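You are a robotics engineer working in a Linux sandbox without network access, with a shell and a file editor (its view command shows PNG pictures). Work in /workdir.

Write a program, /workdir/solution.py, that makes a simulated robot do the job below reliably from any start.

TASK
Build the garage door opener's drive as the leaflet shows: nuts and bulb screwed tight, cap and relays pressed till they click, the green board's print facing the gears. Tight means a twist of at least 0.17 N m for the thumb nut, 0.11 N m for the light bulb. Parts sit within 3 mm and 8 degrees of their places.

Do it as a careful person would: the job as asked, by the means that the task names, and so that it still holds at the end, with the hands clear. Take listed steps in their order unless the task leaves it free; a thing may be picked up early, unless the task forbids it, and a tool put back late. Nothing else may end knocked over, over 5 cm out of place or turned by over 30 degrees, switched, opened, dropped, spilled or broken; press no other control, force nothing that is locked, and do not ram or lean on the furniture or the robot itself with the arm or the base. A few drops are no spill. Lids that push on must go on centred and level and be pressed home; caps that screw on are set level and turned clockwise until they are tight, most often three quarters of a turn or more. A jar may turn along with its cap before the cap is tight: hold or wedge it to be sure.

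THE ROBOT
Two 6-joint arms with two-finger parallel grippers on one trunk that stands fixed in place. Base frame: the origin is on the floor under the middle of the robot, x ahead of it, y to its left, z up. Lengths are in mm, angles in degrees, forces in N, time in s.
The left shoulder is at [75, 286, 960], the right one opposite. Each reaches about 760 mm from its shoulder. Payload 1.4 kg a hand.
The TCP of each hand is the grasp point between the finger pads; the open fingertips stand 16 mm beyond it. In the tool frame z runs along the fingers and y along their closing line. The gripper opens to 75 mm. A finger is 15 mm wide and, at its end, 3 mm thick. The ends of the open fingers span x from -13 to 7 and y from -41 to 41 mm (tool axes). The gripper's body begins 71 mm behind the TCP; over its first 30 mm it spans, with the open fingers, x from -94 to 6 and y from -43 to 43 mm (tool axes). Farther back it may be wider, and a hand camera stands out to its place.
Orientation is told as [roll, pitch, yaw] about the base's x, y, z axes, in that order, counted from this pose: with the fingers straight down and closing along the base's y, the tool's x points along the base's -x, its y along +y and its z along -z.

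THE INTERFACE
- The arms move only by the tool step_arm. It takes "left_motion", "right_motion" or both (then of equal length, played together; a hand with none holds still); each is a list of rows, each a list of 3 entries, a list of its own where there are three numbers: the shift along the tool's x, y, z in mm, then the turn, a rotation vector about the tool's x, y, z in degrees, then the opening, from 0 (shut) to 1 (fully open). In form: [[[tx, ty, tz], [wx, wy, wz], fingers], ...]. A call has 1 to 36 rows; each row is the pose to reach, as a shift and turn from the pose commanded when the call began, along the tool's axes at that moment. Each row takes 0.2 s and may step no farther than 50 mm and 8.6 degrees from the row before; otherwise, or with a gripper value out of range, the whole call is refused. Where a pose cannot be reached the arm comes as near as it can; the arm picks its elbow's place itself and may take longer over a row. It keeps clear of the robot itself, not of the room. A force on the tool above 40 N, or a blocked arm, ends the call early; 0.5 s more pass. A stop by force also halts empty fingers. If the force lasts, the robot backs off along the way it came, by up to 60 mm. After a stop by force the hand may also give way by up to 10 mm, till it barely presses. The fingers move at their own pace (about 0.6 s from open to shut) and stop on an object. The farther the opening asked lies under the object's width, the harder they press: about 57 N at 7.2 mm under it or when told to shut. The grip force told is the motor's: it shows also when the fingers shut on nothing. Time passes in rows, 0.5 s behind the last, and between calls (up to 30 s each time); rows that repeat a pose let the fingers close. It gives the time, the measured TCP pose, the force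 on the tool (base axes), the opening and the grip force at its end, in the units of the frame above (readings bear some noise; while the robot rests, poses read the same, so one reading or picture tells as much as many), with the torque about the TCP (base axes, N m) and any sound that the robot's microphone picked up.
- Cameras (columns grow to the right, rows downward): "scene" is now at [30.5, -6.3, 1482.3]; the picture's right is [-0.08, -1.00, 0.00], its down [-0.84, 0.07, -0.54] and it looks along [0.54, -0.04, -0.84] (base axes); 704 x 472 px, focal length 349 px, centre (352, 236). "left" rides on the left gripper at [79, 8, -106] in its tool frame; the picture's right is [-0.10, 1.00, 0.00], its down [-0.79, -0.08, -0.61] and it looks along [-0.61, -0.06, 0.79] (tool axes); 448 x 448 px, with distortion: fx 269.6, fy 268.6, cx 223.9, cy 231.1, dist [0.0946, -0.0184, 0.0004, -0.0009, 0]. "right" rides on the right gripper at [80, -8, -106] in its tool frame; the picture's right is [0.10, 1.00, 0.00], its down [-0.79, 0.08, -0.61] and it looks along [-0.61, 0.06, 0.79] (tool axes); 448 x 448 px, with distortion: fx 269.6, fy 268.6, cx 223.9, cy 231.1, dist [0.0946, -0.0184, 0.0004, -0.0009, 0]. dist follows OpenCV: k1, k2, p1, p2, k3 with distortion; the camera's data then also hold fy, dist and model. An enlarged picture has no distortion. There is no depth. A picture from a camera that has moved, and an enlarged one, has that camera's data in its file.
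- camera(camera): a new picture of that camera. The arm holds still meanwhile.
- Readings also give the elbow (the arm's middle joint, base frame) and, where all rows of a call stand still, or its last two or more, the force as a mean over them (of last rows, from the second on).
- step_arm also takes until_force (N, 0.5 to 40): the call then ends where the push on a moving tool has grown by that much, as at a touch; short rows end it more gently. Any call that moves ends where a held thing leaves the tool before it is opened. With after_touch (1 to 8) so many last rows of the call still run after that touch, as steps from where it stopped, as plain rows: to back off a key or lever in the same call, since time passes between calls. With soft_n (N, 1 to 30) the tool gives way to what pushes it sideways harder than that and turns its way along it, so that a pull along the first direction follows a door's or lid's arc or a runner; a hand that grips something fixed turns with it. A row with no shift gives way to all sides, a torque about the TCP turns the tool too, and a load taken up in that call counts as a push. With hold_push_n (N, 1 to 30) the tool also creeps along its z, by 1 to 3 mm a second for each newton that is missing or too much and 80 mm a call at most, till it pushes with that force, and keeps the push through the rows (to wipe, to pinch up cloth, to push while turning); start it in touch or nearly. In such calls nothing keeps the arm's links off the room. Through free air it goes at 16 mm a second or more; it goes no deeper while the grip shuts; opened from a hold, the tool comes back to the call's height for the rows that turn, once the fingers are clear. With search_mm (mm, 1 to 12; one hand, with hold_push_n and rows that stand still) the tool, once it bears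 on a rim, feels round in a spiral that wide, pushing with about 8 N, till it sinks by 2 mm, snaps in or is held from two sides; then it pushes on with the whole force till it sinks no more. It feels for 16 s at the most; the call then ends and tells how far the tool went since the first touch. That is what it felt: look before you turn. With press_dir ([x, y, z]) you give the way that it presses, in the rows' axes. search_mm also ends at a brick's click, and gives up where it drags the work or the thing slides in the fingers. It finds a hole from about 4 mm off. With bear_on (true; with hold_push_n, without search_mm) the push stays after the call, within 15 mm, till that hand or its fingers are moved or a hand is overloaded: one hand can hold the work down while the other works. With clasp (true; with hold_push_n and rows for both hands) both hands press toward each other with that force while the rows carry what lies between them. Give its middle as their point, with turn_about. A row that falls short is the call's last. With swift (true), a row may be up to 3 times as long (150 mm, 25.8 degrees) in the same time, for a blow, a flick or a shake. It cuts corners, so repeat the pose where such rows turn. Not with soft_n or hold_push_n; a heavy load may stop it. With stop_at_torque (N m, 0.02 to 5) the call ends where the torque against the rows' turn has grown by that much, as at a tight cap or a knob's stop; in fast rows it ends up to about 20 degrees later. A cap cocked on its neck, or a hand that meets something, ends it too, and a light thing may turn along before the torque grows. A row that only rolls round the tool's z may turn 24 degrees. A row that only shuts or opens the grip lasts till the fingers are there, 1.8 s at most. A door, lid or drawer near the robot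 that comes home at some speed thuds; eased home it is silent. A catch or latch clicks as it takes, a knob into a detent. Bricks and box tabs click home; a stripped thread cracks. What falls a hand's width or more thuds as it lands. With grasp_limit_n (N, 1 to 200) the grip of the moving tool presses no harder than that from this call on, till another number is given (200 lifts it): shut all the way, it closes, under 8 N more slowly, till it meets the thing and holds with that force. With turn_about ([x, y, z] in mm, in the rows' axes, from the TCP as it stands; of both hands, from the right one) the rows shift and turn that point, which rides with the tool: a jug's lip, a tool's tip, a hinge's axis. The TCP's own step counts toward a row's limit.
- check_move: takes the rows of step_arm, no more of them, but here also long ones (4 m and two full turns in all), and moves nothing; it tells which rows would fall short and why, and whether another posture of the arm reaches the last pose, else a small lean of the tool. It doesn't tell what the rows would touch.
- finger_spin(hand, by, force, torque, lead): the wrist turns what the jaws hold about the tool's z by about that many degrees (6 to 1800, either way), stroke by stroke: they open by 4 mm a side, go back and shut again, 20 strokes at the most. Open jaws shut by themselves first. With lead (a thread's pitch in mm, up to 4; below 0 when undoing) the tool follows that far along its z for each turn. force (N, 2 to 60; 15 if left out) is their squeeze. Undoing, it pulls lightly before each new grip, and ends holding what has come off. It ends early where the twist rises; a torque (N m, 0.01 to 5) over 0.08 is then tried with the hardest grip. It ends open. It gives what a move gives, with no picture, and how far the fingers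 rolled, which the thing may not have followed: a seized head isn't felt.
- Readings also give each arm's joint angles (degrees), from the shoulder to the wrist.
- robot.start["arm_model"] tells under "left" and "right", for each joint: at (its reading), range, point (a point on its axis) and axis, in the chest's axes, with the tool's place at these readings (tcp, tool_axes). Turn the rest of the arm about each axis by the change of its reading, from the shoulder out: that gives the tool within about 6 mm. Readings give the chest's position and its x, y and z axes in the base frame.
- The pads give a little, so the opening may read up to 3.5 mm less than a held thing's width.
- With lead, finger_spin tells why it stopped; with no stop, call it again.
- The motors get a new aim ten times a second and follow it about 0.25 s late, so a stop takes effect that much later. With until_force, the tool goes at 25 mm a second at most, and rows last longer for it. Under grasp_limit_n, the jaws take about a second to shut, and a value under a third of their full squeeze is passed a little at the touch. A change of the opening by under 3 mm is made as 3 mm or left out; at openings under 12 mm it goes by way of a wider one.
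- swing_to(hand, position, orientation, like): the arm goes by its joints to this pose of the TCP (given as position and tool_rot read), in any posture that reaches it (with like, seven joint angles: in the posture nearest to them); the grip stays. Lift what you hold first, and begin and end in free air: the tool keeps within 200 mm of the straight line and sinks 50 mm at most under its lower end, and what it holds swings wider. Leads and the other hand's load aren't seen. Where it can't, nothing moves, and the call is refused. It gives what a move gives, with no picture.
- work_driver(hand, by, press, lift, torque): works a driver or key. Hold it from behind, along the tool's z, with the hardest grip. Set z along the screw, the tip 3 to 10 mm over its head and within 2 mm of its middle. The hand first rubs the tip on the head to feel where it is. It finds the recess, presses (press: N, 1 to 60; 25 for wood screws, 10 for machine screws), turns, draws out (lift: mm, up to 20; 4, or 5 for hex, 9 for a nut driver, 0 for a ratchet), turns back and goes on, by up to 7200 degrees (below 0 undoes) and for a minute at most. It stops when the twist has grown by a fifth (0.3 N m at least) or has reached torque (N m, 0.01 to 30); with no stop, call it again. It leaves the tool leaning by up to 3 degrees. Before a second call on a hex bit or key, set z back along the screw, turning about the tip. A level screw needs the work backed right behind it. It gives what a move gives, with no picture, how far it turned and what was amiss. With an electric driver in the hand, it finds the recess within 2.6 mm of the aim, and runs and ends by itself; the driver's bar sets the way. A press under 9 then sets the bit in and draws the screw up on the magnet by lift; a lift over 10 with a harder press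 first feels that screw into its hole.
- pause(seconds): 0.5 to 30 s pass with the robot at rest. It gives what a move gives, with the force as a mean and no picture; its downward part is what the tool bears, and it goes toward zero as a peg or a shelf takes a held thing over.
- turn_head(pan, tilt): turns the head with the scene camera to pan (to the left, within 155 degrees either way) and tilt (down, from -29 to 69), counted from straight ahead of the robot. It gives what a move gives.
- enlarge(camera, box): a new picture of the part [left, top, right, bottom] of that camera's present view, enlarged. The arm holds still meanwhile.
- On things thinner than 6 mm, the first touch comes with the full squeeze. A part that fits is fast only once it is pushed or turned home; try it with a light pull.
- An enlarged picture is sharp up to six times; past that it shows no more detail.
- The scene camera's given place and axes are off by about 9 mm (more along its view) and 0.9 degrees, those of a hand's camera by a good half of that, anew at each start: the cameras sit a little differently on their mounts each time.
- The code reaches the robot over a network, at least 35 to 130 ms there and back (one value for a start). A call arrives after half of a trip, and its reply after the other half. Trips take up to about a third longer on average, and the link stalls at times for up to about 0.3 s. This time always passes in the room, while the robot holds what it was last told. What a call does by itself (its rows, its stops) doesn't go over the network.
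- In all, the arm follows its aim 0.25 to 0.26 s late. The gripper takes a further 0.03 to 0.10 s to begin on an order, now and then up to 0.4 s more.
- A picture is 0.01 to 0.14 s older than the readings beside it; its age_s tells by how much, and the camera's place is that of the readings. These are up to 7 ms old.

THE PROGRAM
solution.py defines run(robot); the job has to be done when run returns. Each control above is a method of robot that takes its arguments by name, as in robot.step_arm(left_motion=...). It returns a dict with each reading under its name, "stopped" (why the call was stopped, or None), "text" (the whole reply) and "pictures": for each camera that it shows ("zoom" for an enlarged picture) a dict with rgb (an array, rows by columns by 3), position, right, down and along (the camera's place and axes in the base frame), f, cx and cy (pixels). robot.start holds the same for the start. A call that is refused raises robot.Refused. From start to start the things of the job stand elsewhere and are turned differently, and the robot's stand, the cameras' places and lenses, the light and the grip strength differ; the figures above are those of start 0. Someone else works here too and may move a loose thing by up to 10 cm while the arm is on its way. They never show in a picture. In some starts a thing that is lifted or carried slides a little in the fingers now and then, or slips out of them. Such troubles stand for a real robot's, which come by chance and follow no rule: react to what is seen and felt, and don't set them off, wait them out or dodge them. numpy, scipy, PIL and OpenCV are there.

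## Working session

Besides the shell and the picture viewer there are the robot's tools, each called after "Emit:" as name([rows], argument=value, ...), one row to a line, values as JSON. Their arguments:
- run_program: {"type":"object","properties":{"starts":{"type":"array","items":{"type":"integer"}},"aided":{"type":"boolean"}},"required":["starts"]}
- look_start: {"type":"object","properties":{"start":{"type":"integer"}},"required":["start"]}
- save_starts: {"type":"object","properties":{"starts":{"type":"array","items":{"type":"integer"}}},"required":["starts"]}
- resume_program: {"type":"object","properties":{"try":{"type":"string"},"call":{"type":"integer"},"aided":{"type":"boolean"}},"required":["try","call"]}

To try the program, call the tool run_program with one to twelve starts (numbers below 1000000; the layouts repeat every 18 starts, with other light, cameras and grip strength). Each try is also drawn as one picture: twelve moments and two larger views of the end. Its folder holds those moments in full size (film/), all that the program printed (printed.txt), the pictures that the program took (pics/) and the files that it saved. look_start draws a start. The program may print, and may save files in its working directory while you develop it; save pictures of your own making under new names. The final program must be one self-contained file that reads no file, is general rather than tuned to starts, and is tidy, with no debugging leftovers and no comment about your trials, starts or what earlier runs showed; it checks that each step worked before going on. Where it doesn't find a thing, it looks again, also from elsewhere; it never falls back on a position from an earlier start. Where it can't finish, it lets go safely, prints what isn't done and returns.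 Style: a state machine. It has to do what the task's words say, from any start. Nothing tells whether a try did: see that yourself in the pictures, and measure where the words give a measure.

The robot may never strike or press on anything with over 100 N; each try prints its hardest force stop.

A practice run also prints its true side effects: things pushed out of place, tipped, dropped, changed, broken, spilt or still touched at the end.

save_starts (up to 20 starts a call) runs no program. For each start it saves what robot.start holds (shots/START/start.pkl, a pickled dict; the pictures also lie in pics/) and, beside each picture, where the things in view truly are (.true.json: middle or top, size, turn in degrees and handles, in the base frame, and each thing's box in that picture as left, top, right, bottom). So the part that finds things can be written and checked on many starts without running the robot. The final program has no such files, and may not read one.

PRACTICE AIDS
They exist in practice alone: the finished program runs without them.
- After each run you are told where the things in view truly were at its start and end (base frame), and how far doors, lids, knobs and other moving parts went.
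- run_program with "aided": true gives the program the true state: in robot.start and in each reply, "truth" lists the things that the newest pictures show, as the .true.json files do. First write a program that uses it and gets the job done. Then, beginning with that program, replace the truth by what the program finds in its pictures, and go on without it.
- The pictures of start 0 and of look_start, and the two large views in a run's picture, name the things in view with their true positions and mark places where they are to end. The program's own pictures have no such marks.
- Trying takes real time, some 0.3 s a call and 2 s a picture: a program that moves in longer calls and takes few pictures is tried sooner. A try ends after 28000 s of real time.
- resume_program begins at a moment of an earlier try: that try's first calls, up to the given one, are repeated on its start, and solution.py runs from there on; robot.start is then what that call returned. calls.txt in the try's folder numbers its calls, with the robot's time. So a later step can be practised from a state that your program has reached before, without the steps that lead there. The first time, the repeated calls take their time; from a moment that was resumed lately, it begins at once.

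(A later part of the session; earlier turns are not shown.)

```bash
cd /workdir; cat src/e_arm.py src/f_world.py
```

```text
# ---------------------------------------------------------------------------------------------
# Arms: geometry, what the pictures teach about the hand's true place, and soft, sticky joints
# ---------------------------------------------------------------------------------------------
JOINTS = [0, 1, 3, 4, 5, 6]                                   # of the seven readings
STRAIGHT = np.array([0, 0, 0, 0, 90, 0])
STIFFNESS = np.array([80.0, 80, 80, 18, 14, 8]) * DEG         # N m for each degree
FRICTION = np.array([0.25, 0.72, 0.25, 0.25, 0.2, 0.25])      # degrees by which a moving joint trails


class Linkage:
    """Where an arm's joint readings put its tool, and the other way round. Works on arrays."""

    def __init__(self, start, side):
        model = start['arm_model'][side]
        chest = pose(np.array(start['chest axes']).T, start['chest position'])
        self.mirror = np.where([1, 0, 0, 0, 1, 1], -np.sign(model['axis'][0][2]), 1)
        point, q = apply(chest, model['point']), self.angles(model['at'])
        self.limits = np.sort([self.angles(ends) for ends in np.transpose(model['range'])], 0)
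        self.base = np.r_[point[0, :2], point[1, 2]]
        self.shoulder = norm(point[1] - self.base)
        self.upper, self.fore = norm(point[3] - point[1]), norm(point[4] - point[3])
        self.kink = q[1] + q[2] - angle(point[4] - point[3], EZ)
        self.wrist = (point[5] - point[4]) @ turns(2, -q[0]) @ turns(1, q[1:4].sum()) @ EZ
        self.tcp = apply(inv(self.hub(q)), apply(chest, model['tcp']))

    def angles(self, readings):
        """The six joint angles, counted the same way round on both arms."""
        return (np.array(readings)[JOINTS] - STRAIGHT) * self.mirror + STRAIGHT

    def joint_places(self, q):
        """The shoulder, the elbow and the two wrist joints."""
        pitch = np.cumsum(q[..., 1:4], -1) - (0, self.kink, 0)
        links = np.array([self.upper, self.fore, self.wrist])
        zero = np.zeros_like(q[..., :1])
        out = self.shoulder + np.cumsum(np.concatenate([zero, links * np.sin(pitch * DEG)], -1), -1)
        up = np.cumsum(np.concatenate([zero, links * np.cos(pitch * DEG)], -1), -1)
        return self.base + np.stack([out * np.cos(q[..., :1] * DEG), -out * np.sin(q[..., :1] * DEG), up], -1)

    def hub(self, q):
        R = turns(2, -q[..., 0]) @ turns(1, q[..., 1:4].sum(-1) - 180) @ turns(0, q[..., 4] - 90)
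        return pose(R @ turns(2, q[..., 5]) @ FINGERS_DOWN, self.joint_places(q)[..., 3, :])

    def forward(self, q):
        return self.hub(q) @ pose(at=self.tcp)

    def inverse(self, T):
        """The joint angles for tool poses; out of reach, the elbow's angle is not a number."""
        hub = (T @ pose(at=-self.tcp))[..., :3, 3] - self.base
        bearing = heading(hub)
        M = turns(2, -bearing) @ T[..., :3, :3] @ FINGERS_DOWN
        pitch = 180 + np.arctan2(M[..., 0, 2], M[..., 2, 2]) / DEG
        out = norm(hub[..., :2]) - self.shoulder - self.wrist * np.sin(pitch * DEG)
        up = hub[..., 2] - self.wrist * np.cos(pitch * DEG)
        cosine = (out ** 2 + up ** 2 - self.upper ** 2 - self.fore ** 2) / (2 * self.upper * self.fore)
        bend = np.arccos(np.where(abs(cosine) <= 1, cosine, np.nan))
        lift = np.arctan2(out, up) - np.arctan2(self.fore * np.sin(bend), self.upper + self.fore * cosine)
        lift, elbow = lift / DEG, bend / DEG + self.kink
        return np.stack([-bearing, lift, elbow, pitch - lift - elbow, 90 - np.arcsin(M[..., 1, 2].clip(-1, 1)) / DEG,
                         np.arctan2(M[..., 1, 0], M[..., 1, 1]) / DEG], -1)

    def slack(self, q):
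        """How many degrees a posture is from a joint's end, a straight or folded elbow, or a folded wrist."""
        low, high = self.limits + [(0, 0, self.kink + 12, 0, 10, 0), (0, 0, -24, 0, -10, 0)]
        return np.nan_to_num(np.minimum(q - low, high - q).min(-1), nan=-99)

    def jacobian(self, q):
        """The tool's nudge for a degree of each joint, in columns."""
        return difference(self.forward(q + 0.01 * np.eye(6)), self.forward(q)).T / 0.01


class Calibration:
    """Where the fingers truly are: joint offsets, a shift of the base and a nudge of the tool, fitted to
    sightings, and what is left over near the newest one."""
    DOUBT = np.r_[1.5, 1.5, 1.5, 3, 3, 3, 12, 12, 12, 4, 4, 4, 1, 1, 1]
    NOISE = spread(1.2, 0.3)

    def __init__(self, linkage):
        self.linkage = linkage
        self.errors = np.zeros(15)
        self.sightings = []
        self.near, self.rest = np.zeros(6), np.zeros(6)

    def modelled(self, q, errors):
        return shifted(self.linkage.forward(q + errors[:6]), errors[6:9]) @ pose(rot(errors[12:]), errors[9:12])

    def leftover(self, q):
        return self.rest * np.exp(-0.5 * (norm(q - self.near)[..., None] / 30) ** 2)

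    def tool(self, q):
        return self.modelled(q + self.leftover(q), self.errors)

    def modelled_joints(self, T):
        T = shifted(T, -self.errors[6:9]) @ inv(pose(rot(self.errors[12:]), self.errors[9:12]))
        return self.linkage.inverse(T) - self.errors[:6]

    def joints(self, T):
        q = self.modelled_joints(T)
        return q - self.leftover(q)

    def learn(self, q, T, information):
        """Takes in that the tool was seen at T while the joints read q."""
        weight = information - information @ np.linalg.solve(information + self.NOISE, information)
        self.sightings = [s for s in self.sightings if norm(s[0] - q) > 8][-60:] + [(q, T, weight)]
        Q, seen, W = map(np.array, zip(*self.sightings))
        for _ in range(3):
            here = self.modelled(Q, self.errors)
            miss = difference(seen, here)
            J = np.stack([difference(self.modelled(Q, self.errors + d), here) for d in 0.01 * np.eye(15)], -1) / 0.01
            trust = 1 / (1 + np.einsum('ni,nij,nj->n', miss, W, miss) / 30)
            JW = np.swapaxes(J, 1, 2) @ W * (trust / trust.max())[:, None, None]
            self.errors += np.linalg.solve((JW @ J).sum(0) + np.diag(self.DOUBT ** -2),
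                                           (JW @ miss[..., None]).sum(0)[:, 0] - self.errors / self.DOUBT ** 2)
        here = self.modelled(q, self.errors)
        local = np.linalg.solve(information + self.NOISE, information @ difference(T, here))
        self.near, self.rest = q, np.nan_to_num(self.modelled_joints(nudged(here, local)) - q)
# ---------------------------------------------------------------------------------------------
# The bench as the scene camera shows it
# ---------------------------------------------------------------------------------------------
GREYS = ('light', 'dark')
AROUND = np.array([level(bearing) for bearing in range(0, 360, 45)])


class Trouble(Exception):
    """A step did not work out as it should."""


class Thing:
    def __init__(self, shape, X, kind=None):
        self.shape, self.X, self.kind = shape, X, kind
        skin = np.concatenate(list(shape.hulls()))
        self.bounds = np.array([skin.min(0) - 3, skin.max(0) + 3])

    @property
    def middle(self):
        return apply(self.X, self.bounds.mean(0))

    def distance(self, points, beyond):
        """The points' distances, worked out exactly only where they may be under beyond."""
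        local = apply(inv(self.X), points)
        found = np.maximum(self.bounds[0] - local, local - self.bounds[1]).max(1)
        near = np.flatnonzero(found < beyond)
        for batch in np.array_split(near, len(near) // 4000 + 1):
            found[batch] = self.shape.distance(local[batch])
        return found


def levelled(X, z):
    """A pose set upright on the level z."""
    return pose(turns(2, heading(X[:3, 0])), (X[0, 3], X[1, 3], z))


def zoom_box(uv, size):
    """The box of a picture's shape and within it that holds these pixels."""
    width = np.clip((np.ptp(uv, axis=0) / size).max(), 1 / 6, 1) * size
    low = np.clip((uv.min(0) + uv.max(0) - width) / 2, 0, size - width)
    return [int(round(value)) for value in np.r_[low, low + width]]


class World:
    HEAD_POSES = [(0, 57), (8, 52), (-8, 62)]
    BENCH = ((330, -480), (700, 480))
    ZONES = dict(left=((290, -20), (740, 620)), right=((290, -620), (770, 30)))

    def __init__(self, robot):
        self.robot = robot
        self.table = 740.0
        self.chassis = self.leaflet = self.camera = self.wood = None
        self.correction = np.eye(4)
        self.trays, self.holders, self.placed, self.clutter, self.loose = {}, {}, {}, [], []
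        self.views, self.changes, self.mistakes = [], [], []

    def fixtures(self):
        things = [self.chassis, self.leaflet, *self.trays.values(), *self.holders.values(), *self.clutter,
                  *self.placed.values()]
        return [thing for thing in things if thing]

    def things(self, skip=None):
        return [thing for thing in self.fixtures() + self.loose if thing is not skip]

    def seat(self, step):
        return self.chassis.X @ step.seat

    def in_the_way(self, view, point, skip=None):
        """The things that may hide what is around a point, as shapes with poses."""
        line = point - np.outer(np.arange(0, 200, 20), unit(point - view.T[:3, 3]))
        return [(thing.shape, thing.X) for thing in self.things(skip)
                if thing not in [*self.trays.values(), *self.clutter] and thing.distance(line, 0).min() < 60]

    def clearance(self, poses, spheres, skip=None, enough=20):
        """For each pose, how far the spheres that ride on it stay from everything."""
        points = apply(poses, spheres[:, :3]).reshape(-1, 3)
        radii = np.tile(spheres[:, 3], len(poses))
        found = points[:, 2] - self.table
        for thing in self.things(skip):
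            found = np.minimum(found, thing.distance(points, radii + enough))
        return (found - radii).reshape(len(poses), len(spheres)).min(1)

    # The scene camera

    def turn_head(self, pan, tilt):
        self.robot.turn_head(pan=pan, tilt=tilt)
        self.camera = View(self.robot.camera(camera='scene')['pictures']['scene'])
        self.correction = np.eye(4)

    def look(self, points):
        """An enlarged picture that holds these points."""
        uv = self.camera.project(apply(inv(self.correction), points))
        box = zoom_box(uv, np.array(self.camera.free.shape[::-1]))
        view = View(self.robot.enlarge(camera='scene', box=box)['pictures']['zoom'])
        view.T = self.correction @ view.T
        return view

    def look_at(self, point, radius):
        return self.look(point + radius * np.r_[np.eye(3), -np.eye(3)])

    def look_over(self, low, high):
        return self.look(np.array(list(itertools.product(*zip(low, high), (self.table, self.table + 90)))))

    # The fixtures

    def find_chassis(self, overview):
        grey = overview.colours(self.wood)
        ground = overview.on_level(overview.pixels(), self.table + 20)
        grey = (grey['light'] | grey['dark']) & (abs(ground[..., 0] - 490) < 170) & (abs(ground[..., 1]) < 380)
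        for _, uv in peaks(grey, 200 * overview.scale(np.array([500, 0, self.table])), 3):
            at = overview.on_level(uv, self.table + 20) - 20 * EZ
            view = self.look_at(at + 20 * EZ, 165)
            poses = [pose(R, at) for R in turns(2, np.arange(0, 360, 8))]
            match = search(CHASSIS, poses, view, spread(25, (2, 2, 6)), 60 * view.scale(at))[0]
            if match.score > 0.4:
                return self.refit_chassis(match.X)
        return None

    def refit_chassis(self, X, stiffness=spread(15, 3)):
        view = self.look(apply(X, list(itertools.product((-135, 135), (-95, 95), (0, 80)))))
        others = [(thing.shape, thing.X) for thing in self.placed.values()]
        match = search(CHASSIS, [X], view, stiffness, 12, others)[0]
        match = fit(CHASSIS, match.X, [view], match.X, stiffness, (5, 3, 3), others)
        debug('chassis', match.score, difference(match.X, X))
        return match.X if match.score > 0.5 else None

    def follow_chassis(self):
        """Makes sure of where the chassis stands, and moves what is built into it along."""
        along_bench = spread((15, 15, 0.02), (0.005, 0.005, 3))
        X = self.refit_chassis(self.chassis.X, along_bench)
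        if X is None:
            X = self.find_chassis(self.look_over(*self.BENCH))
            X = X if X is None else self.refit_chassis(levelled(X, self.table), along_bench)
        if X is None:
            raise Trouble('the chassis is not to be seen')
        move = levelled(X, self.table) @ inv(self.chassis.X)
        if norm(difference(move @ self.chassis.X, self.chassis.X) * (1, 1, 1, 2, 2, 2)) > 1.5:
            for thing in (self.chassis, *self.placed.values()):
                thing.X = move @ thing.X

    def level_on(self, X):
        """Sets the camera's pose right, given that the chassis, seen at X, stands level."""
        self.table = X[2, 3]
        self.chassis = Thing(CHASSIS, levelled(X, self.table))
        self.correction = self.chassis.X @ inv(X) @ self.correction

    def find_leaflet(self):
        view = self.look(np.array([(680, -380, self.table), (680, 380, self.table), (950, 0, self.table + 290)]))
        poses = [pose(turns(2, yaw) @ LEAFLET_LEAN, (700, y, self.table)) for yaw in (-94, -88, -82) for y in (-90, 0, 90)]
        stiffness = spread((40, 40, 3), (3, 3, 5))
        match = polished(LEAFLET, search(LEAFLET, poses, view, stiffness, 70)[0], view, stiffness, 10 * AROUND)
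        self.leaflet = Thing(LEAFLET, match.X) if match.score > 0.4 else None

    def find_tray(self, side, view):
        whole = tray_shape(side)
        outward = EY if side == 'left' else -EY
        poses = [pose(turns(2, yaw), self.chassis.X[:3, 3] + ahead * EX + aside * outward)
                 for yaw in np.arange(-99, -80, 3) for ahead in (-45, 45) for aside in (260, 350)]
        others, stiffness = [(CHASSIS, self.chassis.X)], spread((20, 20, 0.5), (0.05, 0.05, 3))
        match = search(whole, poses, view, stiffness, 55 * view.scale(poses[0][:3, 3]), others)[0]
        view = self.look(apply(match.X, list(itertools.product((-125, 125), (-135, 135), (0, 30)))))
        match = search(whole, [match.X], view, stiffness, 15, others)[0]
        match = polished(whole, match, view, stiffness, 6 * AROUND, others)
        match = fit(whole, match.X, [view], match.X, spread((5, 5, 2), (0.1, 0.1, 1)), (3, 3), others)
        if match.score > 0.3:
            X = levelled(match.X, match.X[2, 3])
            self.trays[side] = Thing(tray_shape(side, holders=False), X)
            self.holders[side] = Thing(tray_shape(side, slab=False), X)
        return match.score > 0.3

    def bulky(self, view, mask):
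        """Those patches of a mask that are far larger than any part."""
        size = int(70 * view.scale(self.chassis.middle))
        discs = [cv2.getStructuringElement(cv2.MORPH_ELLIPSE, (size + more, size + more)) for more in (0, size // 6)]
        closed = cv2.morphologyEx(np.uint8(mask), cv2.MORPH_CLOSE, np.ones((3, 3)))
        return cv2.dilate(cv2.erode(closed, discs[0]), discs[1]) > 0

    def find_clutter(self):
        """Takes each bulky, coloured thing beside the trays for a heap to keep clear of."""
        view = self.look_over((300, -800), (700, 800))
        colours, ground = view.colours(self.wood), view.on_level(view.pixels(), self.table + 15)
        mask = (colours['blue'] | colours['red'] | colours['green']) & (ground[..., 0] > 280) & (ground[..., 0] < 800)
        count, labels = cv2.connectedComponents(np.uint8(self.bulky(view, mask & ~self.covered(view))))
        for label in range(1, count):
            low, high = np.percentile(ground[labels == label][:, :2], (0.5, 99.5), 0)
            heap = Shape().box((*low, 0), (*high, 50), 0).box((*low + 30, 0), (*high - 30, 130), 0)
            self.clutter.append(Thing(heap, pose(at=self.table * EZ)))

    def find_fixtures(self):
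        overview = self.look_over(*self.BENCH)
        self.wood = np.median(overview.tones()[..., :2], (0, 1))
        X = self.find_chassis(overview)
        if X is None:
            return False
        self.level_on(X)
        self.find_leaflet()
        self.trays, self.holders, self.clutter = {}, {}, []
        self.find_clutter()
        return all([self.find_tray(side, self.look_over(*zone)) for side, zone in self.ZONES.items()])

    # The loose parts

    def rested(self, kind, X, eye):
        """The pose slid along the line of sight until the part rests on something."""
        ray = unit(apply(X, kind.middle) - eye)
        slides = np.outer(np.arange(-60, 90, 0.75), ray)
        points = (apply(X, kind.skin) + slides[:, None]).reshape(-1, 3)
        gap = points[:, 2] - self.table
        for thing in (self.chassis, *self.trays.values()):
            gap = np.minimum(gap, thing.distance(points, 1))
        return shifted(X, slides[np.argmax(gap.reshape(len(slides), -1).min(1) < 0)])

    def review(self, afresh):
        """Looks the bench over, notes what has changed, and forgets the parts that lay there."""
        before, self.views = self.views, [self.look_over(*zone) for zone in self.ZONES.values()]
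        changes = []
        for side, old, new in zip(self.ZONES, before, self.views):
            change = new.tones() - old.tones()
            change = cv2.medianBlur(np.uint8(norm(change - np.median(change, (0, 1))) > 0.13), 3)
            changes.append((new, change))
            for thing in list(self.loose):
                inside = new.silhouette(thing.shape, thing.X) > 0
                if inside.any() and change[inside].mean() > 0.3:
                    debug('gone', thing.kind.name, change[inside].mean())
                    self.loose.remove(thing)
            tray, still = self.trays[side], spread((20, 20, 0.01), (0.01, 0.01, 5))
            then, now = (fit(tray.shape, tray.X, [view], tray.X, still) for view in (old, new))
            if now.score < 0.7 * then.score or norm(difference(now.X, then.X)) > 1.5:
                debug('tray moved', side, now.score, then.score, difference(now.X, then.X))
                self.find_tray(side, new)
        self.changes = changes if afresh else self.changes + changes

    def changed(self, view):
        """Where a picture shows places that have looked different of late."""
        ground = view.on_level(view.pixels(), self.table + 20)
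        return sum((old.sample(change, ground) for old, change in self.changes), 0 * view.free) > 0

    def covered(self, view):
        """Where a picture shows the bare chassis, the leaflet, clutter or a known part."""
        things = set(self.things()) - {self.chassis, *self.trays.values(), *self.holders.values()}
        known = sum((view.silhouette(thing.shape, thing.X, 2) for thing in things), 0 * view.free) > 0
        return known | (view.silhouette(CHASSIS, self.chassis.X, 2) > 0) & ~self.changed(view)

    @staticmethod
    def judge(kind, match, view, colour, covered):
        """How well a fit agrees with the picture's edges and colours."""
        inside = view.silhouette(kind.shape, match.X)
        rim = cv2.dilate(inside, np.ones((9, 9), np.uint8)) > cv2.dilate(inside, np.ones((3, 3), np.uint8))
        inside, colour = inside > 0, colour if kind.colour not in GREYS else colour & ~covered
        if not (inside.any() and rim.any()):
            return 0.0
        return match.score + 0.5 * (min(colour[inside].mean(), 0.8) - colour[rim].mean()) - 0.2 * covered[inside].mean()

    def identify(self, kind, view, middle):
        """The best pose for a part of this kind that shows near a point, and its merit."""
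        others, eye, covered = self.in_the_way(view, middle), view.T[:3, 3], self.covered(view)
        colour = view.colours(self.wood)[kind.colour]
        reach = (8 + 0.4 * max(kind.height, kind.width)) * view.scale(middle)
        found = []
        for orientations, tilt, bonus in ((kind.rests, 0.1, 0.07), (kind.leans, 8, 0)):
            poses = [self.rested(kind, kind.at(R, middle), eye) for R in orientations]
            for match in kind.sightings(poses, view, spread(6, (tilt, tilt, 10)), reach, others):
                found.append((self.judge(kind, match, view, colour, covered) + bonus, match.X))
        merit, X = max(found, key=lambda entry: entry[0])
        X = self.rested(kind, max(kind.ways(X), key=lambda way: way[2, 2]), eye)
        for seat in [self.seat(step) for step in STEPS if step.kind is kind and step not in self.placed]:
            if norm(np.subtract(*view.project(apply(np.array([X, seat]), [kind.middle])[:, 0]))) < 8 * view.scale(middle):
                X = kind.at(X[:3, :3], apply(seat, kind.middle))
        mistaken = sum(other is kind and norm(at - apply(X, kind.middle)) < 15 for other, at in self.mistakes)
        return merit - 0.12 * mistaken, X

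    def unexplained(self, view):
        """Masks of the colours and of the changes on the bench, without whatever is far larger than a part."""
        masks = dict(view.colours(self.wood), changed=self.changed(view))
        ground = view.on_level(view.pixels(), self.table + 20)[..., :2]
        inside = np.any([np.all((ground > low) & (ground < np.add(high, (60, 0))), 2) for low, high in self.ZONES.values()], 0)
        inside &= ~self.bulky(view, (masks['light'] | masks['dark'] | masks['blue']) & ~masks['changed']) & (view.free > 0)
        return {name: mask & inside for name, mask in masks.items()}

    def seeds(self, kind, views, masks):
        """Points where a part of this kind may be: by a change, by its colour, and tall ones by their edges."""
        by_change, by_colour, by_edges = [], [], []
        for view, mask in zip(views, masks):
            covered, scale = self.covered(view), view.scale(self.chassis.middle)
            size = np.sqrt(kind.width * max(kind.height, kind.width / 3)) * scale
            height = self.table + TRAY_TOP + min(kind.height, kind.width) / 2
            for seeds, patch in ((by_change, mask['changed']), (by_colour, mask[kind.colour])):
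                seeds += [(density, view.on_level(uv, height)) for density, uv in peaks(patch & ~covered, size, 6)]
            if kind.height > 60:
                grid = np.array(list(itertools.product(range(335, 770, 90), range(-585, 620, 90), [self.table])))
                poses = pose(at=grid[view.shows(view.project(grid))])
                for score, X in roughly(kind.shape, poses, view, 50 * scale):
                    if covered[view.silhouette(kind.shape, X) > 0].mean() < 0.7:
                        by_edges.append((score, apply(X, kind.middle)))
        by_change, by_colour, by_edges = (
            [point for _, point in sorted(seeds, key=lambda seed: -seed[0])] for seeds in (by_change, by_colour, by_edges))
        return by_colour[:2] + by_change[:3] + by_edges[:2] + by_colour[2:6] + by_edges[2:4]

    def find_parts(self, wanted, views, look_at):
        """Looks for so many parts of each kind in these pictures, and more closely by the given means."""
        masks, close = [self.unexplained(view) for view in views], []
        for kind in KINDS:
            for _ in range(wanted[kind]):
                found = []
                for point in self.seeds(kind, views, masks):
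                    view = next((v for v in close if v.shows(v.project(point[None]), 65 * v.scale(point))[0]), None)
                    if view is None:
                        view = look_at(point, 60)
                        close.append(view)
                    found.append(self.identify(kind, view, point))
                    if found[-1][0] > 0.9:
                        break
                merit, X = max(found, key=lambda entry: entry[0], default=(0, None))
                debug_found(kind, found)
                if merit > 0.6:
                    self.loose.append(Thing(kind.shape, X, kind))
```

```bash
cd /workdir; cat src/g_hand.py
```

```text
# ---------------------------------------------------------------------------------------------
# A hand: it moves by joint aims that make up for friction, and pushes by aiming past its place
# ---------------------------------------------------------------------------------------------
class Hand:
    ROW_SHIFT, ROW_TURN, ROWS = 46.0, 8.0, 36

    def __init__(self, robot, side):
        self.robot, self.side = robot, side
        self.linkage = Linkage(robot.start, side)
        self.calibration = Calibration(self.linkage)
        self.opening, self.squeeze = 1.0, 200
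        self.sag = np.zeros(6)
        self.sounds, self.held, self.retreat = '', None, None
        self.note(robot.start)
        self.aim = None
        self.lens = robot.start['pictures'][side]
        self.mount = inv(self.read_pose) @ View(self.lens).T
        outward = 1 if side == 'left' else -1
        self.home = pose(aim(40 * outward, 0), (190, 510 * outward, 960))

    def note(self, reply):
        self.reply = reply
        self.read_pose = pose(from_rpy(reply[self.side + '_tool_rot']), reply[self.side + '_position'])
        q = self.linkage.angles(reply[self.side + '_joint angles'])
        miss = difference(self.read_pose, self.linkage.forward(q))
        self.q = q + np.clip(np.linalg.lstsq(self.linkage.jacobian(q), miss, rcond=1e-4)[0], -0.5, 0.5)
        self.gap = reply[self.side + '_finger_gap']
        self.sounds += ' '.join(line for line in reply['text'].splitlines() if 'sound' in line or 'heard' in line)

    @property
    def tool(self):
        return self.calibration.tool(self.q)

    def joints(self, T):
        return self.calibration.joints(T)

    # Moving

    def swing(self, T):
        """Goes by the robot's own means to a pose as the joints read it, which makes the aim known."""
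        self.note(self.robot.swing_to(hand=self.side, position=T[:3, 3].tolist(),
                                      orientation=[float(a) for a in to_rpy(T[:3, :3])]))
        self.aim = self.linkage.inverse(T)

    def play(self, aims, **options):
        """Sends joint aims as rows, with more rows between them where a step would be too long."""
        if self.aim is None:
            self.swing(self.read_pose)
        aims = np.r_[[self.aim], aims]
        poses = self.linkage.forward(aims)
        steps = difference(poses[1:], poses[:-1])
        parts = np.ceil(np.maximum(norm(steps[:, :3]) / self.ROW_SHIFT, norm(steps[:, 3:]) / self.ROW_TURN) + 1e-6)
        aims = np.concatenate([np.linspace(a, b, int(n) + 1)[1:] for a, b, n in zip(aims, aims[1:], parts)])
        for batch in np.array_split(aims, (len(aims) - 1) // self.ROWS + 1):
            relative = inv(self.linkage.forward(self.aim)) @ self.linkage.forward(batch)
            rows = [[T[:3, 3].tolist(), rotvec(T).tolist(), self.opening] for T in relative]
            self.note(self.robot.step_arm(**{self.side + '_motion': rows}, **options))
            self.aim = batch[-1]
            if self.reply['stopped']:
                self.aim = None
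                raise Trouble(f'the {self.side} arm was stopped: {self.reply["stopped"]}')

    def trail(self, path):
        """The aims that drag the sticky joints along a path of joint angles."""
        lead = np.zeros(6) if self.aim is None else np.clip(self.aim - self.q - self.sag, -FRICTION, FRICTION)
        aims = []
        for q, step in zip(path, np.diff(np.r_[[self.q], path], axis=0)):
            lead = np.clip(lead + 4 * step, -FRICTION, FRICTION)
            aims.append(q + lead + self.sag)
        return np.array(aims)

    def paced(self, path, pace):
        """One posture for each row along a path, starting and ending gently; pace is mm a row at most."""
        path = np.r_[[self.q], path]
        poses = self.linkage.forward(path)
        steps = difference(poses[1:], poses[:-1])
        lengths = [norm(steps[:, :3]), 5.5 * norm(steps[:, 3:]), 4 * abs(np.diff(path, axis=0)).max(1)]
        way = np.r_[0, np.cumsum(np.max(lengths, 0) + 1e-6)]
        speed = np.ones(int(way[-1] / pace) + 4)
        speed = np.minimum(speed, np.minimum(np.arange(len(speed)) + 1, np.arange(len(speed), 0, -1) * 0.7 - 0.4) / 3)
        done = np.cumsum(speed) / speed.sum() * way[-1]
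        return np.stack([np.interp(done, way, column) for column in path.T], -1)

    def follow(self, path, pace=38, within=1.6):
        """Goes along a path of postures, and makes sure that it has arrived within so many degrees."""
        if not np.isfinite(path).all():
            raise Trouble(f'the {self.side} arm cannot reach that far')
        self.play(self.trail(self.paced(path, pace)))
        debug_follow(self, path[-1])
        if abs(self.q - path[-1]).max() > within:
            self.swing(self.read_pose)
            if abs(self.q - path[-1]).max() > within + 2:
                raise Trouble(f'the {self.side} arm has fallen short')

    def line(self, T, start=None):
        """The postures along the straight way to a pose."""
        start = self.tool if start is None else start
        return self.joints(np.array([nudged(start, t * difference(T, start)) for t in np.linspace(0, 1, 9)[1:]]))

    def glide(self, T, pace=20):
        """Goes straight to a pose in free air, and learns from where it comes to rest."""
        path = self.line(T)
        self.follow(path, pace)
        self.sag = np.clip(self.sag + 0.3 * (path[-1] - self.q), -1, 1)

    def settle(self, T, within=0.9):
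        """Corrects the joints that have stuck short of a pose."""
        goal = self.joints(T)
        if norm(difference(T, self.tool)[:3]) > within and np.isfinite(goal).all():
            miss = goal - self.q
            pulling = np.sign(miss) == np.sign(self.aim - self.q - self.sag)
            aims = np.where(pulling, self.aim + miss, goal + self.sag + np.sign(miss) * FRICTION)
            self.play([np.where(abs(miss) > 0.1, aims, self.aim)])

    def relax(self):
        """Takes off any push."""
        if self.aim is None:
            self.swing(self.read_pose)
        elif abs(self.aim - self.q - self.sag).max() > 1:
            self.play(np.linspace(self.aim, self.q + self.sag, 4)[1:])

    def back_off(self):
        """Goes straight back to where it last was free, or as far that way as it reaches."""
        if self.retreat is not None:
            self.relax()
            path, self.retreat = self.line(self.retreat), None
            path = path[np.isfinite(path).all(1)]
            if len(path):
                self.follow(path, 14, within=3)

    def pushing(self, q, point, force, torque=(0, 0, 0)):
        """How far the aim must lie past the posture q to exert a force at a point, and a torque."""
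        J = self.linkage.jacobian(q)
        torque = np.add(torque, cross(point - self.calibration.tool(q)[:3, 3], force) / 1000)
        return (J[:3].T @ np.asarray(force, float) / 1000 / DEG + J[3:].T @ torque) / STIFFNESS

    # The fingers

    def set_gap(self, gap, **options):
        self.opening = float(np.clip(gap / FULLY_OPEN, 0, 1))
        self.note(self.robot.step_arm(**{self.side + '_motion': [[[0, 0, 0], [0, 0, 0], self.opening]]}, **options))

    def grip(self, squeeze):
        options = {} if squeeze == self.squeeze else dict(grasp_limit_n=squeeze)
        self.squeeze = squeeze
        self.set_gap(0, **options)

    @property
    def twist(self):
        """The torque with which the hand turns something clockwise."""
        return self.reply[self.side + '_torque'][2]

    def spheres(self):
        return hand_spheres(self.gap)

    # The camera

    def look(self, point=None, radius=0.0):
        """A picture of all the camera sees, or of so much around a point. The fingers are masked."""
        size = np.array(self.lens['rgb'].shape[1::-1])
        box = [0, 0, *map(int, size)]
        if point is not None:
            local = apply(inv(self.tool @ self.mount), point + radius * np.r_[np.eye(3), -np.eye(3)])
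            uv = local[:, :2] / np.maximum(local[:, 2:], 20)
            square = np.minimum(np.sum(uv ** 2, 1, keepdims=True), 1.5)
            k1, k2 = self.lens['dist'][:2] if 'dist' in self.lens else (0, 0)
            box = zoom_box(uv * (1 + k1 * square + k2 * square ** 2) * self.lens['f'] + (self.lens['cx'], self.lens['cy']), size)
        view = View(self.robot.enlarge(camera=self.side, box=box)['pictures']['zoom'], steady=False)
        view.T = self.tool @ self.mount
        return view

    def in_the_way(self):
        return [(finger_solids(self.gap), self.tool)]

    def find_fingers(self):
        """Learns how the camera sits on the hand, from the open fingers' outline."""
        view = self.look()
        match = search(finger_outline(), [self.tool], view, spread(6, 0.5), 55, reaches=(20, 14, 10, 7, 5, 3))[0]
        debug(self.side, 'fingers', round(match.score, 2), difference(inv(match.X) @ view.T, self.mount))
        if match.score > 0.65:
            self.mount = inv(match.X) @ view.T
        return match.score > 0.65

    def look_at(self, kind, X, margin):
        return self.look(apply(X, kind.middle), np.hypot(kind.width, kind.height) / 2 + margin)

    def sight(self, kind, view, X, others, shift=3.0, turn=4.0, rivals=()):
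        """Fits a part that is about at X, or else in a rival pose. Rivals come in groups: their poses, how
        far they may be tilted, and a bonus to their score."""
        middle, others = apply(X, kind.middle), others + self.in_the_way()
        matches = []
        for poses, tilt, bonus in [([X], turn, 0), *rivals]:
            stiffness = recentred(spread(shift, (tilt, tilt, max(tilt, turn))), X[:3, 3] - middle)
            match = kind.sightings(poses, view, stiffness, 2.5 * shift * view.scale(middle), others)[0]
            matches.append((match.evidence + bonus * match.count ** 0.5, match))
        match = max(matches, key=lambda entry: entry[0])[1]
        debug_sight(self, kind, view, match, X)
        return match

    def take_bearings(self, world, doubt=4.0):
        """Learns from the chassis where the hand truly is; tells how far off it was, or None."""
        view, chassis = self.look(), world.chassis.X
        others = self.in_the_way() + [(thing.shape, thing.X) for thing in [*world.placed.values(), *world.loose]]
        others += [(self.held.shape, self.tool @ self.held.X)] if self.held else []
        match = search(CHASSIS, [chassis], view, spread(doubt, doubt / 4), 3 * doubt, others, turning=True)[0]
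        match = fit(CHASSIS, match.X, [view], match.X, spread(doubt, doubt / 4), (5, 3, 3), others)
        before = self.tool
        seen = chassis @ inv(match.X) @ before
        debug_bearings(self, view, match, difference(seen, before))
        if match.score < 0.45 or match.count < 40:
            return None
        self.calibration.learn(self.q, seen, recentred(match.information, before[:3, 3] - match.X[:3, 3]))
        return norm(difference(seen, before)[:3])
```

```bash
cd /workdir; cat src/h_plan.py
```

```text
# ---------------------------------------------------------------------------------------------
# Planning: which hand takes a part how, whether it must change hands, and the ways between
# ---------------------------------------------------------------------------------------------
NEVER = 1e3
HOVER = 65.0          # over a part before it is taken
ABOVE_ENTRY = 22.0    # over the place where a part enters its seat
HANDOVER_COST = 12.0


def slack_cost(slack):
    return np.where(slack < 2.5, NEVER, np.maximum(0, 16 - slack) ** 2 / 18)


def clearance_cost(clearance, least=-2.0):
    return np.where(clearance < least, NEVER, np.maximum(0, 8 - clearance) ** 2 / 8 + 20 * np.maximum(0, 1 - clearance))


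def load_spheres(kind, X):
    """Small spheres on the skin of a part whose pose in the hand is X."""
    points = apply(X, kind.skin[::3])
    return np.c_[points, np.ones(len(points))]


class Grips:
    """All the ways to hold a kind of part. G holds the tool's poses in the part's frame, by family and spin.
    A family that comes at the part askew has a square one as its parent."""

    def __init__(self, kind):
        families, skews = [], [(0, 0), (0, -16), (0, 16)] + ([] if kind.round else [(-16, 0), (16, 0)])
        for (azimuth, width, at, cost), lean in itertools.product(kind.grips, range(-170, 181, 10)):
            globe, parent = kind is BULB and width > 40, len(families)
            for twist, tilt in [(0, t) for t in (0, -12, 12, -24, 24, -36, 36)] if globe else skews:
                R = turns(2, azimuth + twist) @ turns(0, tilt) @ aim(0, lean)
                G = pose(R, at * EZ if np.isscalar(at) else at) @ pose(at=-GRIP_POINT)
                askew = bool(twist or tilt) and not globe
                spheres = hand_spheres(width + 3 + 6 * askew)
                if (kind.shape.distance(apply(G, spheres[:, :3])) - spheres[:, 3]).min() > 0.2:
                    families.append((G, width + 4 * askew, cost + 10 * askew + abs(tilt) / 15, lean, parent))
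                elif len(families) == parent:
                    break
        G, self.width, self.cost, self.lean, self.parent = map(np.array, zip(*families))
        self.G, self.square = kind.spins @ G[:, None], self.parent == np.arange(len(G))

    def spheres(self):
        """The half open hand in the part's frame, for each square family and spin: centres and radii. Its body
        needs more room than its fingers."""
        hands = np.array([hand_spheres(width + 7) for width in self.width[self.square]])
        hands[..., 3] += np.interp(hands[..., 2], (-90, -20), (22, 0))
        return np.array([apply(G, hand[:, :3]) for G, hand in zip(self.G[self.square], hands)]), hands[:, None, :, 3]

    def takeover(self, held, width):
        """By family and spin, the cost of gripping the part beside a hand that has it already."""
        mine, (centres, radii), costs = hand_spheres(width + 3), self.spheres, np.full(self.G.shape[:2], NEVER)
        gaps = (scipy.spatial.distance.cdist(apply(held, mine[:, :3]), centres.reshape(-1, 3)) - mine[:, 3:]).min(0)
        costs[self.square] = clearance_cost((gaps.reshape(centres.shape[:3]) - radii).min(2), 1.0)
        return costs

    def crossing(self):
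        """For each two families, the least cost of a takeover from the first to the second."""
        rows = {k: self.takeover(self.G[k, 0], self.width[k]).min(1) for k in set(self.parent)}
        return np.array([rows[k] for k in self.parent])


grips_of = functools.lru_cache(None)(Grips)


def pose_costs(world, hand, poses, spheres, lifts, skip=None):
    """What it costs to bring the tool down to each pose from so much higher up."""
    flat = poses.reshape(-1, 4, 4)
    cost = np.zeros(len(flat))
    for lift in (0, max(lifts)):
        live = cost < NEVER
        cost[live] = np.maximum(cost[live], slack_cost(hand.linkage.slack(hand.joints(shifted(flat[live], lift * EZ)))))
    clearance = np.full(len(flat), 99.0)
    for lift in lifts:
        live = (cost < NEVER) & (clearance > -2)
        if live.any():
            clearance[live] = np.minimum(clearance[live], world.clearance(shifted(flat[live], lift * EZ), spheres, skip, 8))
    return (cost + clearance_cost(clearance)).reshape(poses.shape[:-2])


def seating(world, hand, step, G, width):
    """For tool poses in the part's frame: the cost of seating the part so, and how short it is let go."""
    poses, spheres = world.seat(step) @ G, hand_spheres(width + 6, width)
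    lifts = np.array([0, step.entry / 2, step.clear + ABOVE_ENTRY])
    shorts = [0.0] if step.click else [short for short in (0.0, 2.0, 4.0, 8.0, 12.0) if short < max(4.5, step.entry / 2)]
    costs = [pose_costs(world, hand, shifted(poses, short * EZ), spheres, np.maximum(lifts - short, 0)) + 1.2 * short
             for short in shorts]
    lean = np.arccos(np.clip(-G[..., 2, 2], -1, 1)) / DEG
    return np.min(costs, 0) + (lean / 35) ** 2 + (G[..., 2, 0] > 0.1) + 8 * (width < 5), np.take(shorts, np.argmin(costs, 0))


def family_costs(world, hand, step):
    """For each family of grips, the least cost of seating the part with it."""
    grips = grips_of(step.kind)
    costs = np.full(len(grips.G), NEVER)
    for width in set(grips.width):
        some = (grips.width == width) & (abs(grips.lean) <= 80) & grips.square
        if some.any():
            costs[some] = seating(world, hand, step, grips.G[some], width)[0].min(1)
    return costs[grips.parent] + grips.cost


MEETINGS = np.array([pose(aim(bearing, lean, roll), (x, y, 990)) @ pose(at=-GRIP_POINT)
                     for x, y in ((400, 0), (470, 0), (380, 90), (380, -90))
                     for bearing in range(-120, 121, 20) for lean in range(-10, 111, 20) for roll in range(-60, 61, 20)])
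Handover = collections.namedtuple('Handover', 'cost giving family G width')


def plan_handover(kind, giver, taker, held, width, worth):
    """Where the giver, whose pose in the part's frame is held, offers the part, and how the taker grips it.
    The worth of each family of grips is what it costs the taker to go on with it."""
    grips, best = grips_of(kind), Handover(NEVER, *[None] * 4)
    meetings = MEETINGS[giver.linkage.slack(giver.joints(MEETINGS)) > 8]
    giving = slack_cost(np.minimum(*(giver.linkage.slack(giver.joints(meetings @ pose(at=-back * EZ))) for back in (0, 50))))
    options = grips.takeover(held, width) + worth[:, None]
    for family, spin in zip(*np.unravel_index(np.argsort(options, None)[:150], options.shape)):
        cost, G = options[family, spin], grips.G[family, spin]
        if cost >= best.cost:
            break
        taking = meetings @ inv(held) @ G
        slack = taker.linkage.slack(taker.joints(taking))
        live = slack > 3
        slack[live] = np.minimum(slack[live], taker.linkage.slack(taker.joints(taking[live] @ pose(at=-HOVER * EZ))))
        costs = cost + giving + slack_cost(slack - 3) + taking[:, 2, 2] + (meetings[:, 2, 2] + 1)
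        if costs.min() < best.cost:
            best = Handover(costs.min(), meetings[np.argmin(costs)], family, G, grips.width[family])
    return best


Pick = collections.namedtuple('Pick', 'cost hand family G width gap')
NO_PICK = Pick(NEVER, *[None] * 5)


class Plan:
    """What each hand can do toward one step."""

    def __init__(self, world, hands, step):
        self.world, self.hands, self.step, self.grips = world, hands, step, grips_of(step.kind)
        self.seating = {hand: family_costs(world, hand, step) for hand in hands}
        self.failures = {hand: np.zeros(len(self.grips.G)) for hand in hands}

    def other(self, hand):
        return self.hands[self.hands[0] is hand]

    def count_try(self, hand, family, count=1):
        """Makes grips like this one dearer."""
        grips = self.grips
        self.failures[hand] += count * ((abs(grips.lean - grips.lean[family]) < 15) & (grips.width == grips.width[family]))

    def worth(self):
        """By hand and family, the cost of getting the part seated, changing hands as often as need be."""
        worth = self.seating
        for _ in range(4):
            worth = {hand: np.minimum(self.seating[hand], self.grips.cost + HANDOVER_COST
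                                      + (self.grips.crossing + worth[self.other(hand)]).min(1)) for hand in self.hands}
        return worth

    def handover(self, giver, held, width):
        taker = self.other(giver)
        return plan_handover(self.step.kind, giver, taker, held, width, self.worth[taker] + 4 * self.failures[taker])

    def picks(self, hand, thing, near):
        """For each family, the best way for this hand to take the part; where room is short, with the fingers
        opened less, or less far down."""
        grips, best = self.grips, {}
        for width, (room, back, cost) in itertools.product(set(grips.width), ((14, 0, 0), (8, 0, 1.5), (6, 3, 6))):
            families, gap = np.flatnonzero(grips.width == width), min(max(width + room, 16), FULLY_OPEN)
            G = grips.G[families] @ pose(at=-back * EZ)
            poses = thing.X @ G
            costs = pose_costs(self.world, hand, poses, hand_spheres(gap), (0, 25, HOVER), thing) + cost
            costs += (np.arccos(np.clip(-poses[..., 2, 2], -1, 1)) / DEG / 45) ** 2 + 4 * self.failures[hand][families, None]
            costs += 0 if near is None else norm(difference(poses, near)[..., 3:]) / 15
            for family, row, ways in zip(families, costs, G):
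                if row.min() < best.get(family, NO_PICK).cost:
                    best[family] = Pick(row.min(), hand, family, ways[np.argmin(row)], width, gap)
        return list(best.values())

    def pick(self, thing, hands, near=None):
        """The best way to take a part, all told. If a tool pose is given, grips that lie near it are preferred."""
        options = [option for hand in hands for option in self.picks(hand, thing, near)]
        direct = [option._replace(cost=option.cost + self.seating[option.hand][option.family]) for option in options]
        best = min(direct + [NO_PICK], key=lambda option: option.cost)
        if best.cost > HANDOVER_COST + 6:
            for option in sorted(options, key=lambda option: option.cost + self.worth[option.hand][option.family])[:10]:
                cost = option.cost + self.grips.cost[option.family] + HANDOVER_COST
                if cost < best.cost:
                    cost += self.handover(option.hand, option.G, option.width).cost
                    best = min(best, option._replace(cost=cost), key=lambda option: option.cost)
        return best


def viewpoint(world, hand, thing, earlier):
    """The cost and the tool's pose of a close look at a part's side and face, unlike the earlier views."""
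    kind, middle = thing.kind, thing.middle
    outward, size = heading(middle - hand.linkage.base), max(kind.height, kind.width)
    turn, lean, far = np.array(list(itertools.product(range(-90, 91, 15), range(0, 61, 10), (0, 30, 70)))).T
    poses = pose(aim(outward + turn, lean), middle) @ pose(at=-np.outer(45 + size / 2 + far, EZ) - 42 * EX)
    eyes = (poses @ hand.mount)[:, :3, 3]
    costs = pose_costs(world, hand, poses, hand_spheres(FULLY_OPEN) + (0, 0, 0, 8), (0, 20)) + far / 25 + abs(turn) / 90
    costs += 25 * (abs(unit(eyes - middle) @ thing.X[:3, :3] @ kind.face) - 0.7) ** 2
    for view in earlier:
        costs += np.maximum(0, 40 - angle(eyes - middle, view.T[:3, 3] - middle)) / 3
    skin, others = apply(thing.X, kind.skin[::4]), world.things(thing)
    others = [(other.shape, inv(other.X)) for other in others if other.distance(middle[None], 0)[0] < 120]
    best = np.argsort(costs)[:60]
    for k in best:
        hidden = [shape.hides(apply(back, skin), apply(back, eyes[k]), -1.0) for shape, back in others]
        costs[k] += 12 * np.any(hidden, 0).mean()
    k = best[np.argmin(costs[best])]
    return costs[k], poses[k]


def resting_place(world, hand):
    """The tool's pose that puts the held part down on a free spot of a tray, as steadily as can be."""
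    kind = hand.held.kind
    grid = [(x, y, TRAY_TOP) for x in range(-75, 76, 25) for y in range(-75, 76, 25)]
    spots = np.concatenate([apply(tray.X, grid) for tray in world.trays.values()])
    rings = [np.c_[radius * AROUND + 6 * EZ, np.zeros(8)] for radius in range(5, 66, 10)]
    room = np.cumprod([world.clearance(pose(at=spots), ring) > 5 for ring in rings], 0).sum(0)
    crowding = 3 * np.maximum(0, max(kind.width, kind.height) / 20 + 3 - room) + abs(norm(spots - hand.linkage.base) - 480) / 30
    R = aim(*np.array(list(itertools.product(range(-90, 91, 30), range(-30, 81, 5), range(-45, 46, 15)))).T)
    X = pose(R) @ hand.held.X
    ups = np.concatenate([(rest @ kind.spins[:, :3, :3])[:, 2] for rest in kind.rests])
    unsteady = np.arccos(np.minimum((X[:, 2, :3] @ ups.T).max(1), 1)) / DEG / 2 + 2 * (R[:, 2, 2] - X[:, 2, 2])
    foot = np.c_[apply(X, kind.middle[None])[:, 0, :2], apply(X, kind.skin)[..., 2].min(1)]
    best = np.argsort(crowding)[:4]
    poses = pose(R, spots[best, None] - foot)
    costs = pose_costs(world, hand, poses, hand_spheres(hand.gap + 10), (1, HOVER)) + unsteady + crowding[best, None]
    if costs.min() >= NEVER:
        raise Trouble('there is no place to put the part down')
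    return poses.reshape(-1, 4, 4)[np.argmin(costs)]


Stroke = collections.namedtuple('Stroke', 'cost hand G width angles')


def plan_stroke(world, hands, step):
    """The hand and grip with which a part can be turned farthest, and the part's angles through a stroke."""
    grips, best = grips_of(step.kind), Stroke(NEVER, *[None] * 4)
    width, pitch = grips.width[0], 360 / len(step.kind.spins)
    families = np.flatnonzero(grips.square & (grips.width == width) & (grips.cost < 2) & (abs(grips.lean) <= 60))
    for hand in hands:
        poses = shifted(world.seat(step), EZ) @ grips.G[families]
        free = pose_costs(world, hand, poses, hand_spheres(width + 11), (0, step.rest + 12)) < 4
        for family, row in zip(families, free):
            for first in np.flatnonzero(row & ~np.roll(row, 1)):
                count = min(np.argmin(np.roll(row, -first)), 10)
                cost = grips.cost[family] + abs(grips.lean[family]) / 12 - count
                if count > 2 and cost < best.cost:
                    best = Stroke(cost, hand, grips.G[family, 0], width, pitch * (first + np.linspace(count - 1, 0, 2 * count)))
    if best.cost >= NEVER:
        raise Trouble('no hand can turn the part')
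    return best


def route(world, hand, T, bystander=None):
    """Postures that take the hand, and what it holds, to a pose without coming near anything."""
    spheres = np.r_[hand.spheres(), load_spheres(hand.held.kind, hand.held.X)] if hand.held else hand.spheres()
    start, goal = hand.tool, hand.joints(T)
    if not np.isfinite(goal).all():
        raise Trouble(f'the {hand.side} arm cannot reach that far')

    def room(path):
        poses = hand.calibration.tool(path)
        found = world.clearance(poses, spheres, enough=30).min()
        if bystander:
            theirs = bystander.spheres()
            gaps = scipy.spatial.distance.cdist(apply(poses, spheres[:, :3]).reshape(-1, 3), apply(bystander.tool, theirs[:, :3]))
            found = min(found, ((gaps - theirs[:, 3]).min(1) - np.tile(spheres[:, 3], len(poses))).min())
        return found

    def raised(end, rise):
        inward = unit((hand.linkage.base - end[:3, 3]) * (1, 1, 0))
        poses = shifted(end, max(0, min(rise, world.table + 110 + rise - end[2, 3])) * EZ + np.outer(np.arange(0, 200, 20), inward))
        return poses[np.argmax(hand.linkage.slack(hand.joints(poses)) > 2)]

    wanted, best = min(25, room(np.array([hand.q, goal])) - 2), (-NEVER, None)
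    for first, last in sorted(itertools.product((0, 40, 90, 150), repeat=2), key=sum):
        up, down = hand.line(raised(start, first)), hand.line(T, raised(T, last))
        path = np.r_[up, np.linspace(up[-1], hand.joints(raised(T, last)), 24), down]
        if np.isfinite(path).all():
            best = max(best, (room(path), path), key=lambda entry: entry[0])
            if best[0] >= wanted:
                break
    if best[0] < min(wanted, 4):
        raise Trouble(f'the {hand.side} hand finds no free way')
    return best[1]
```

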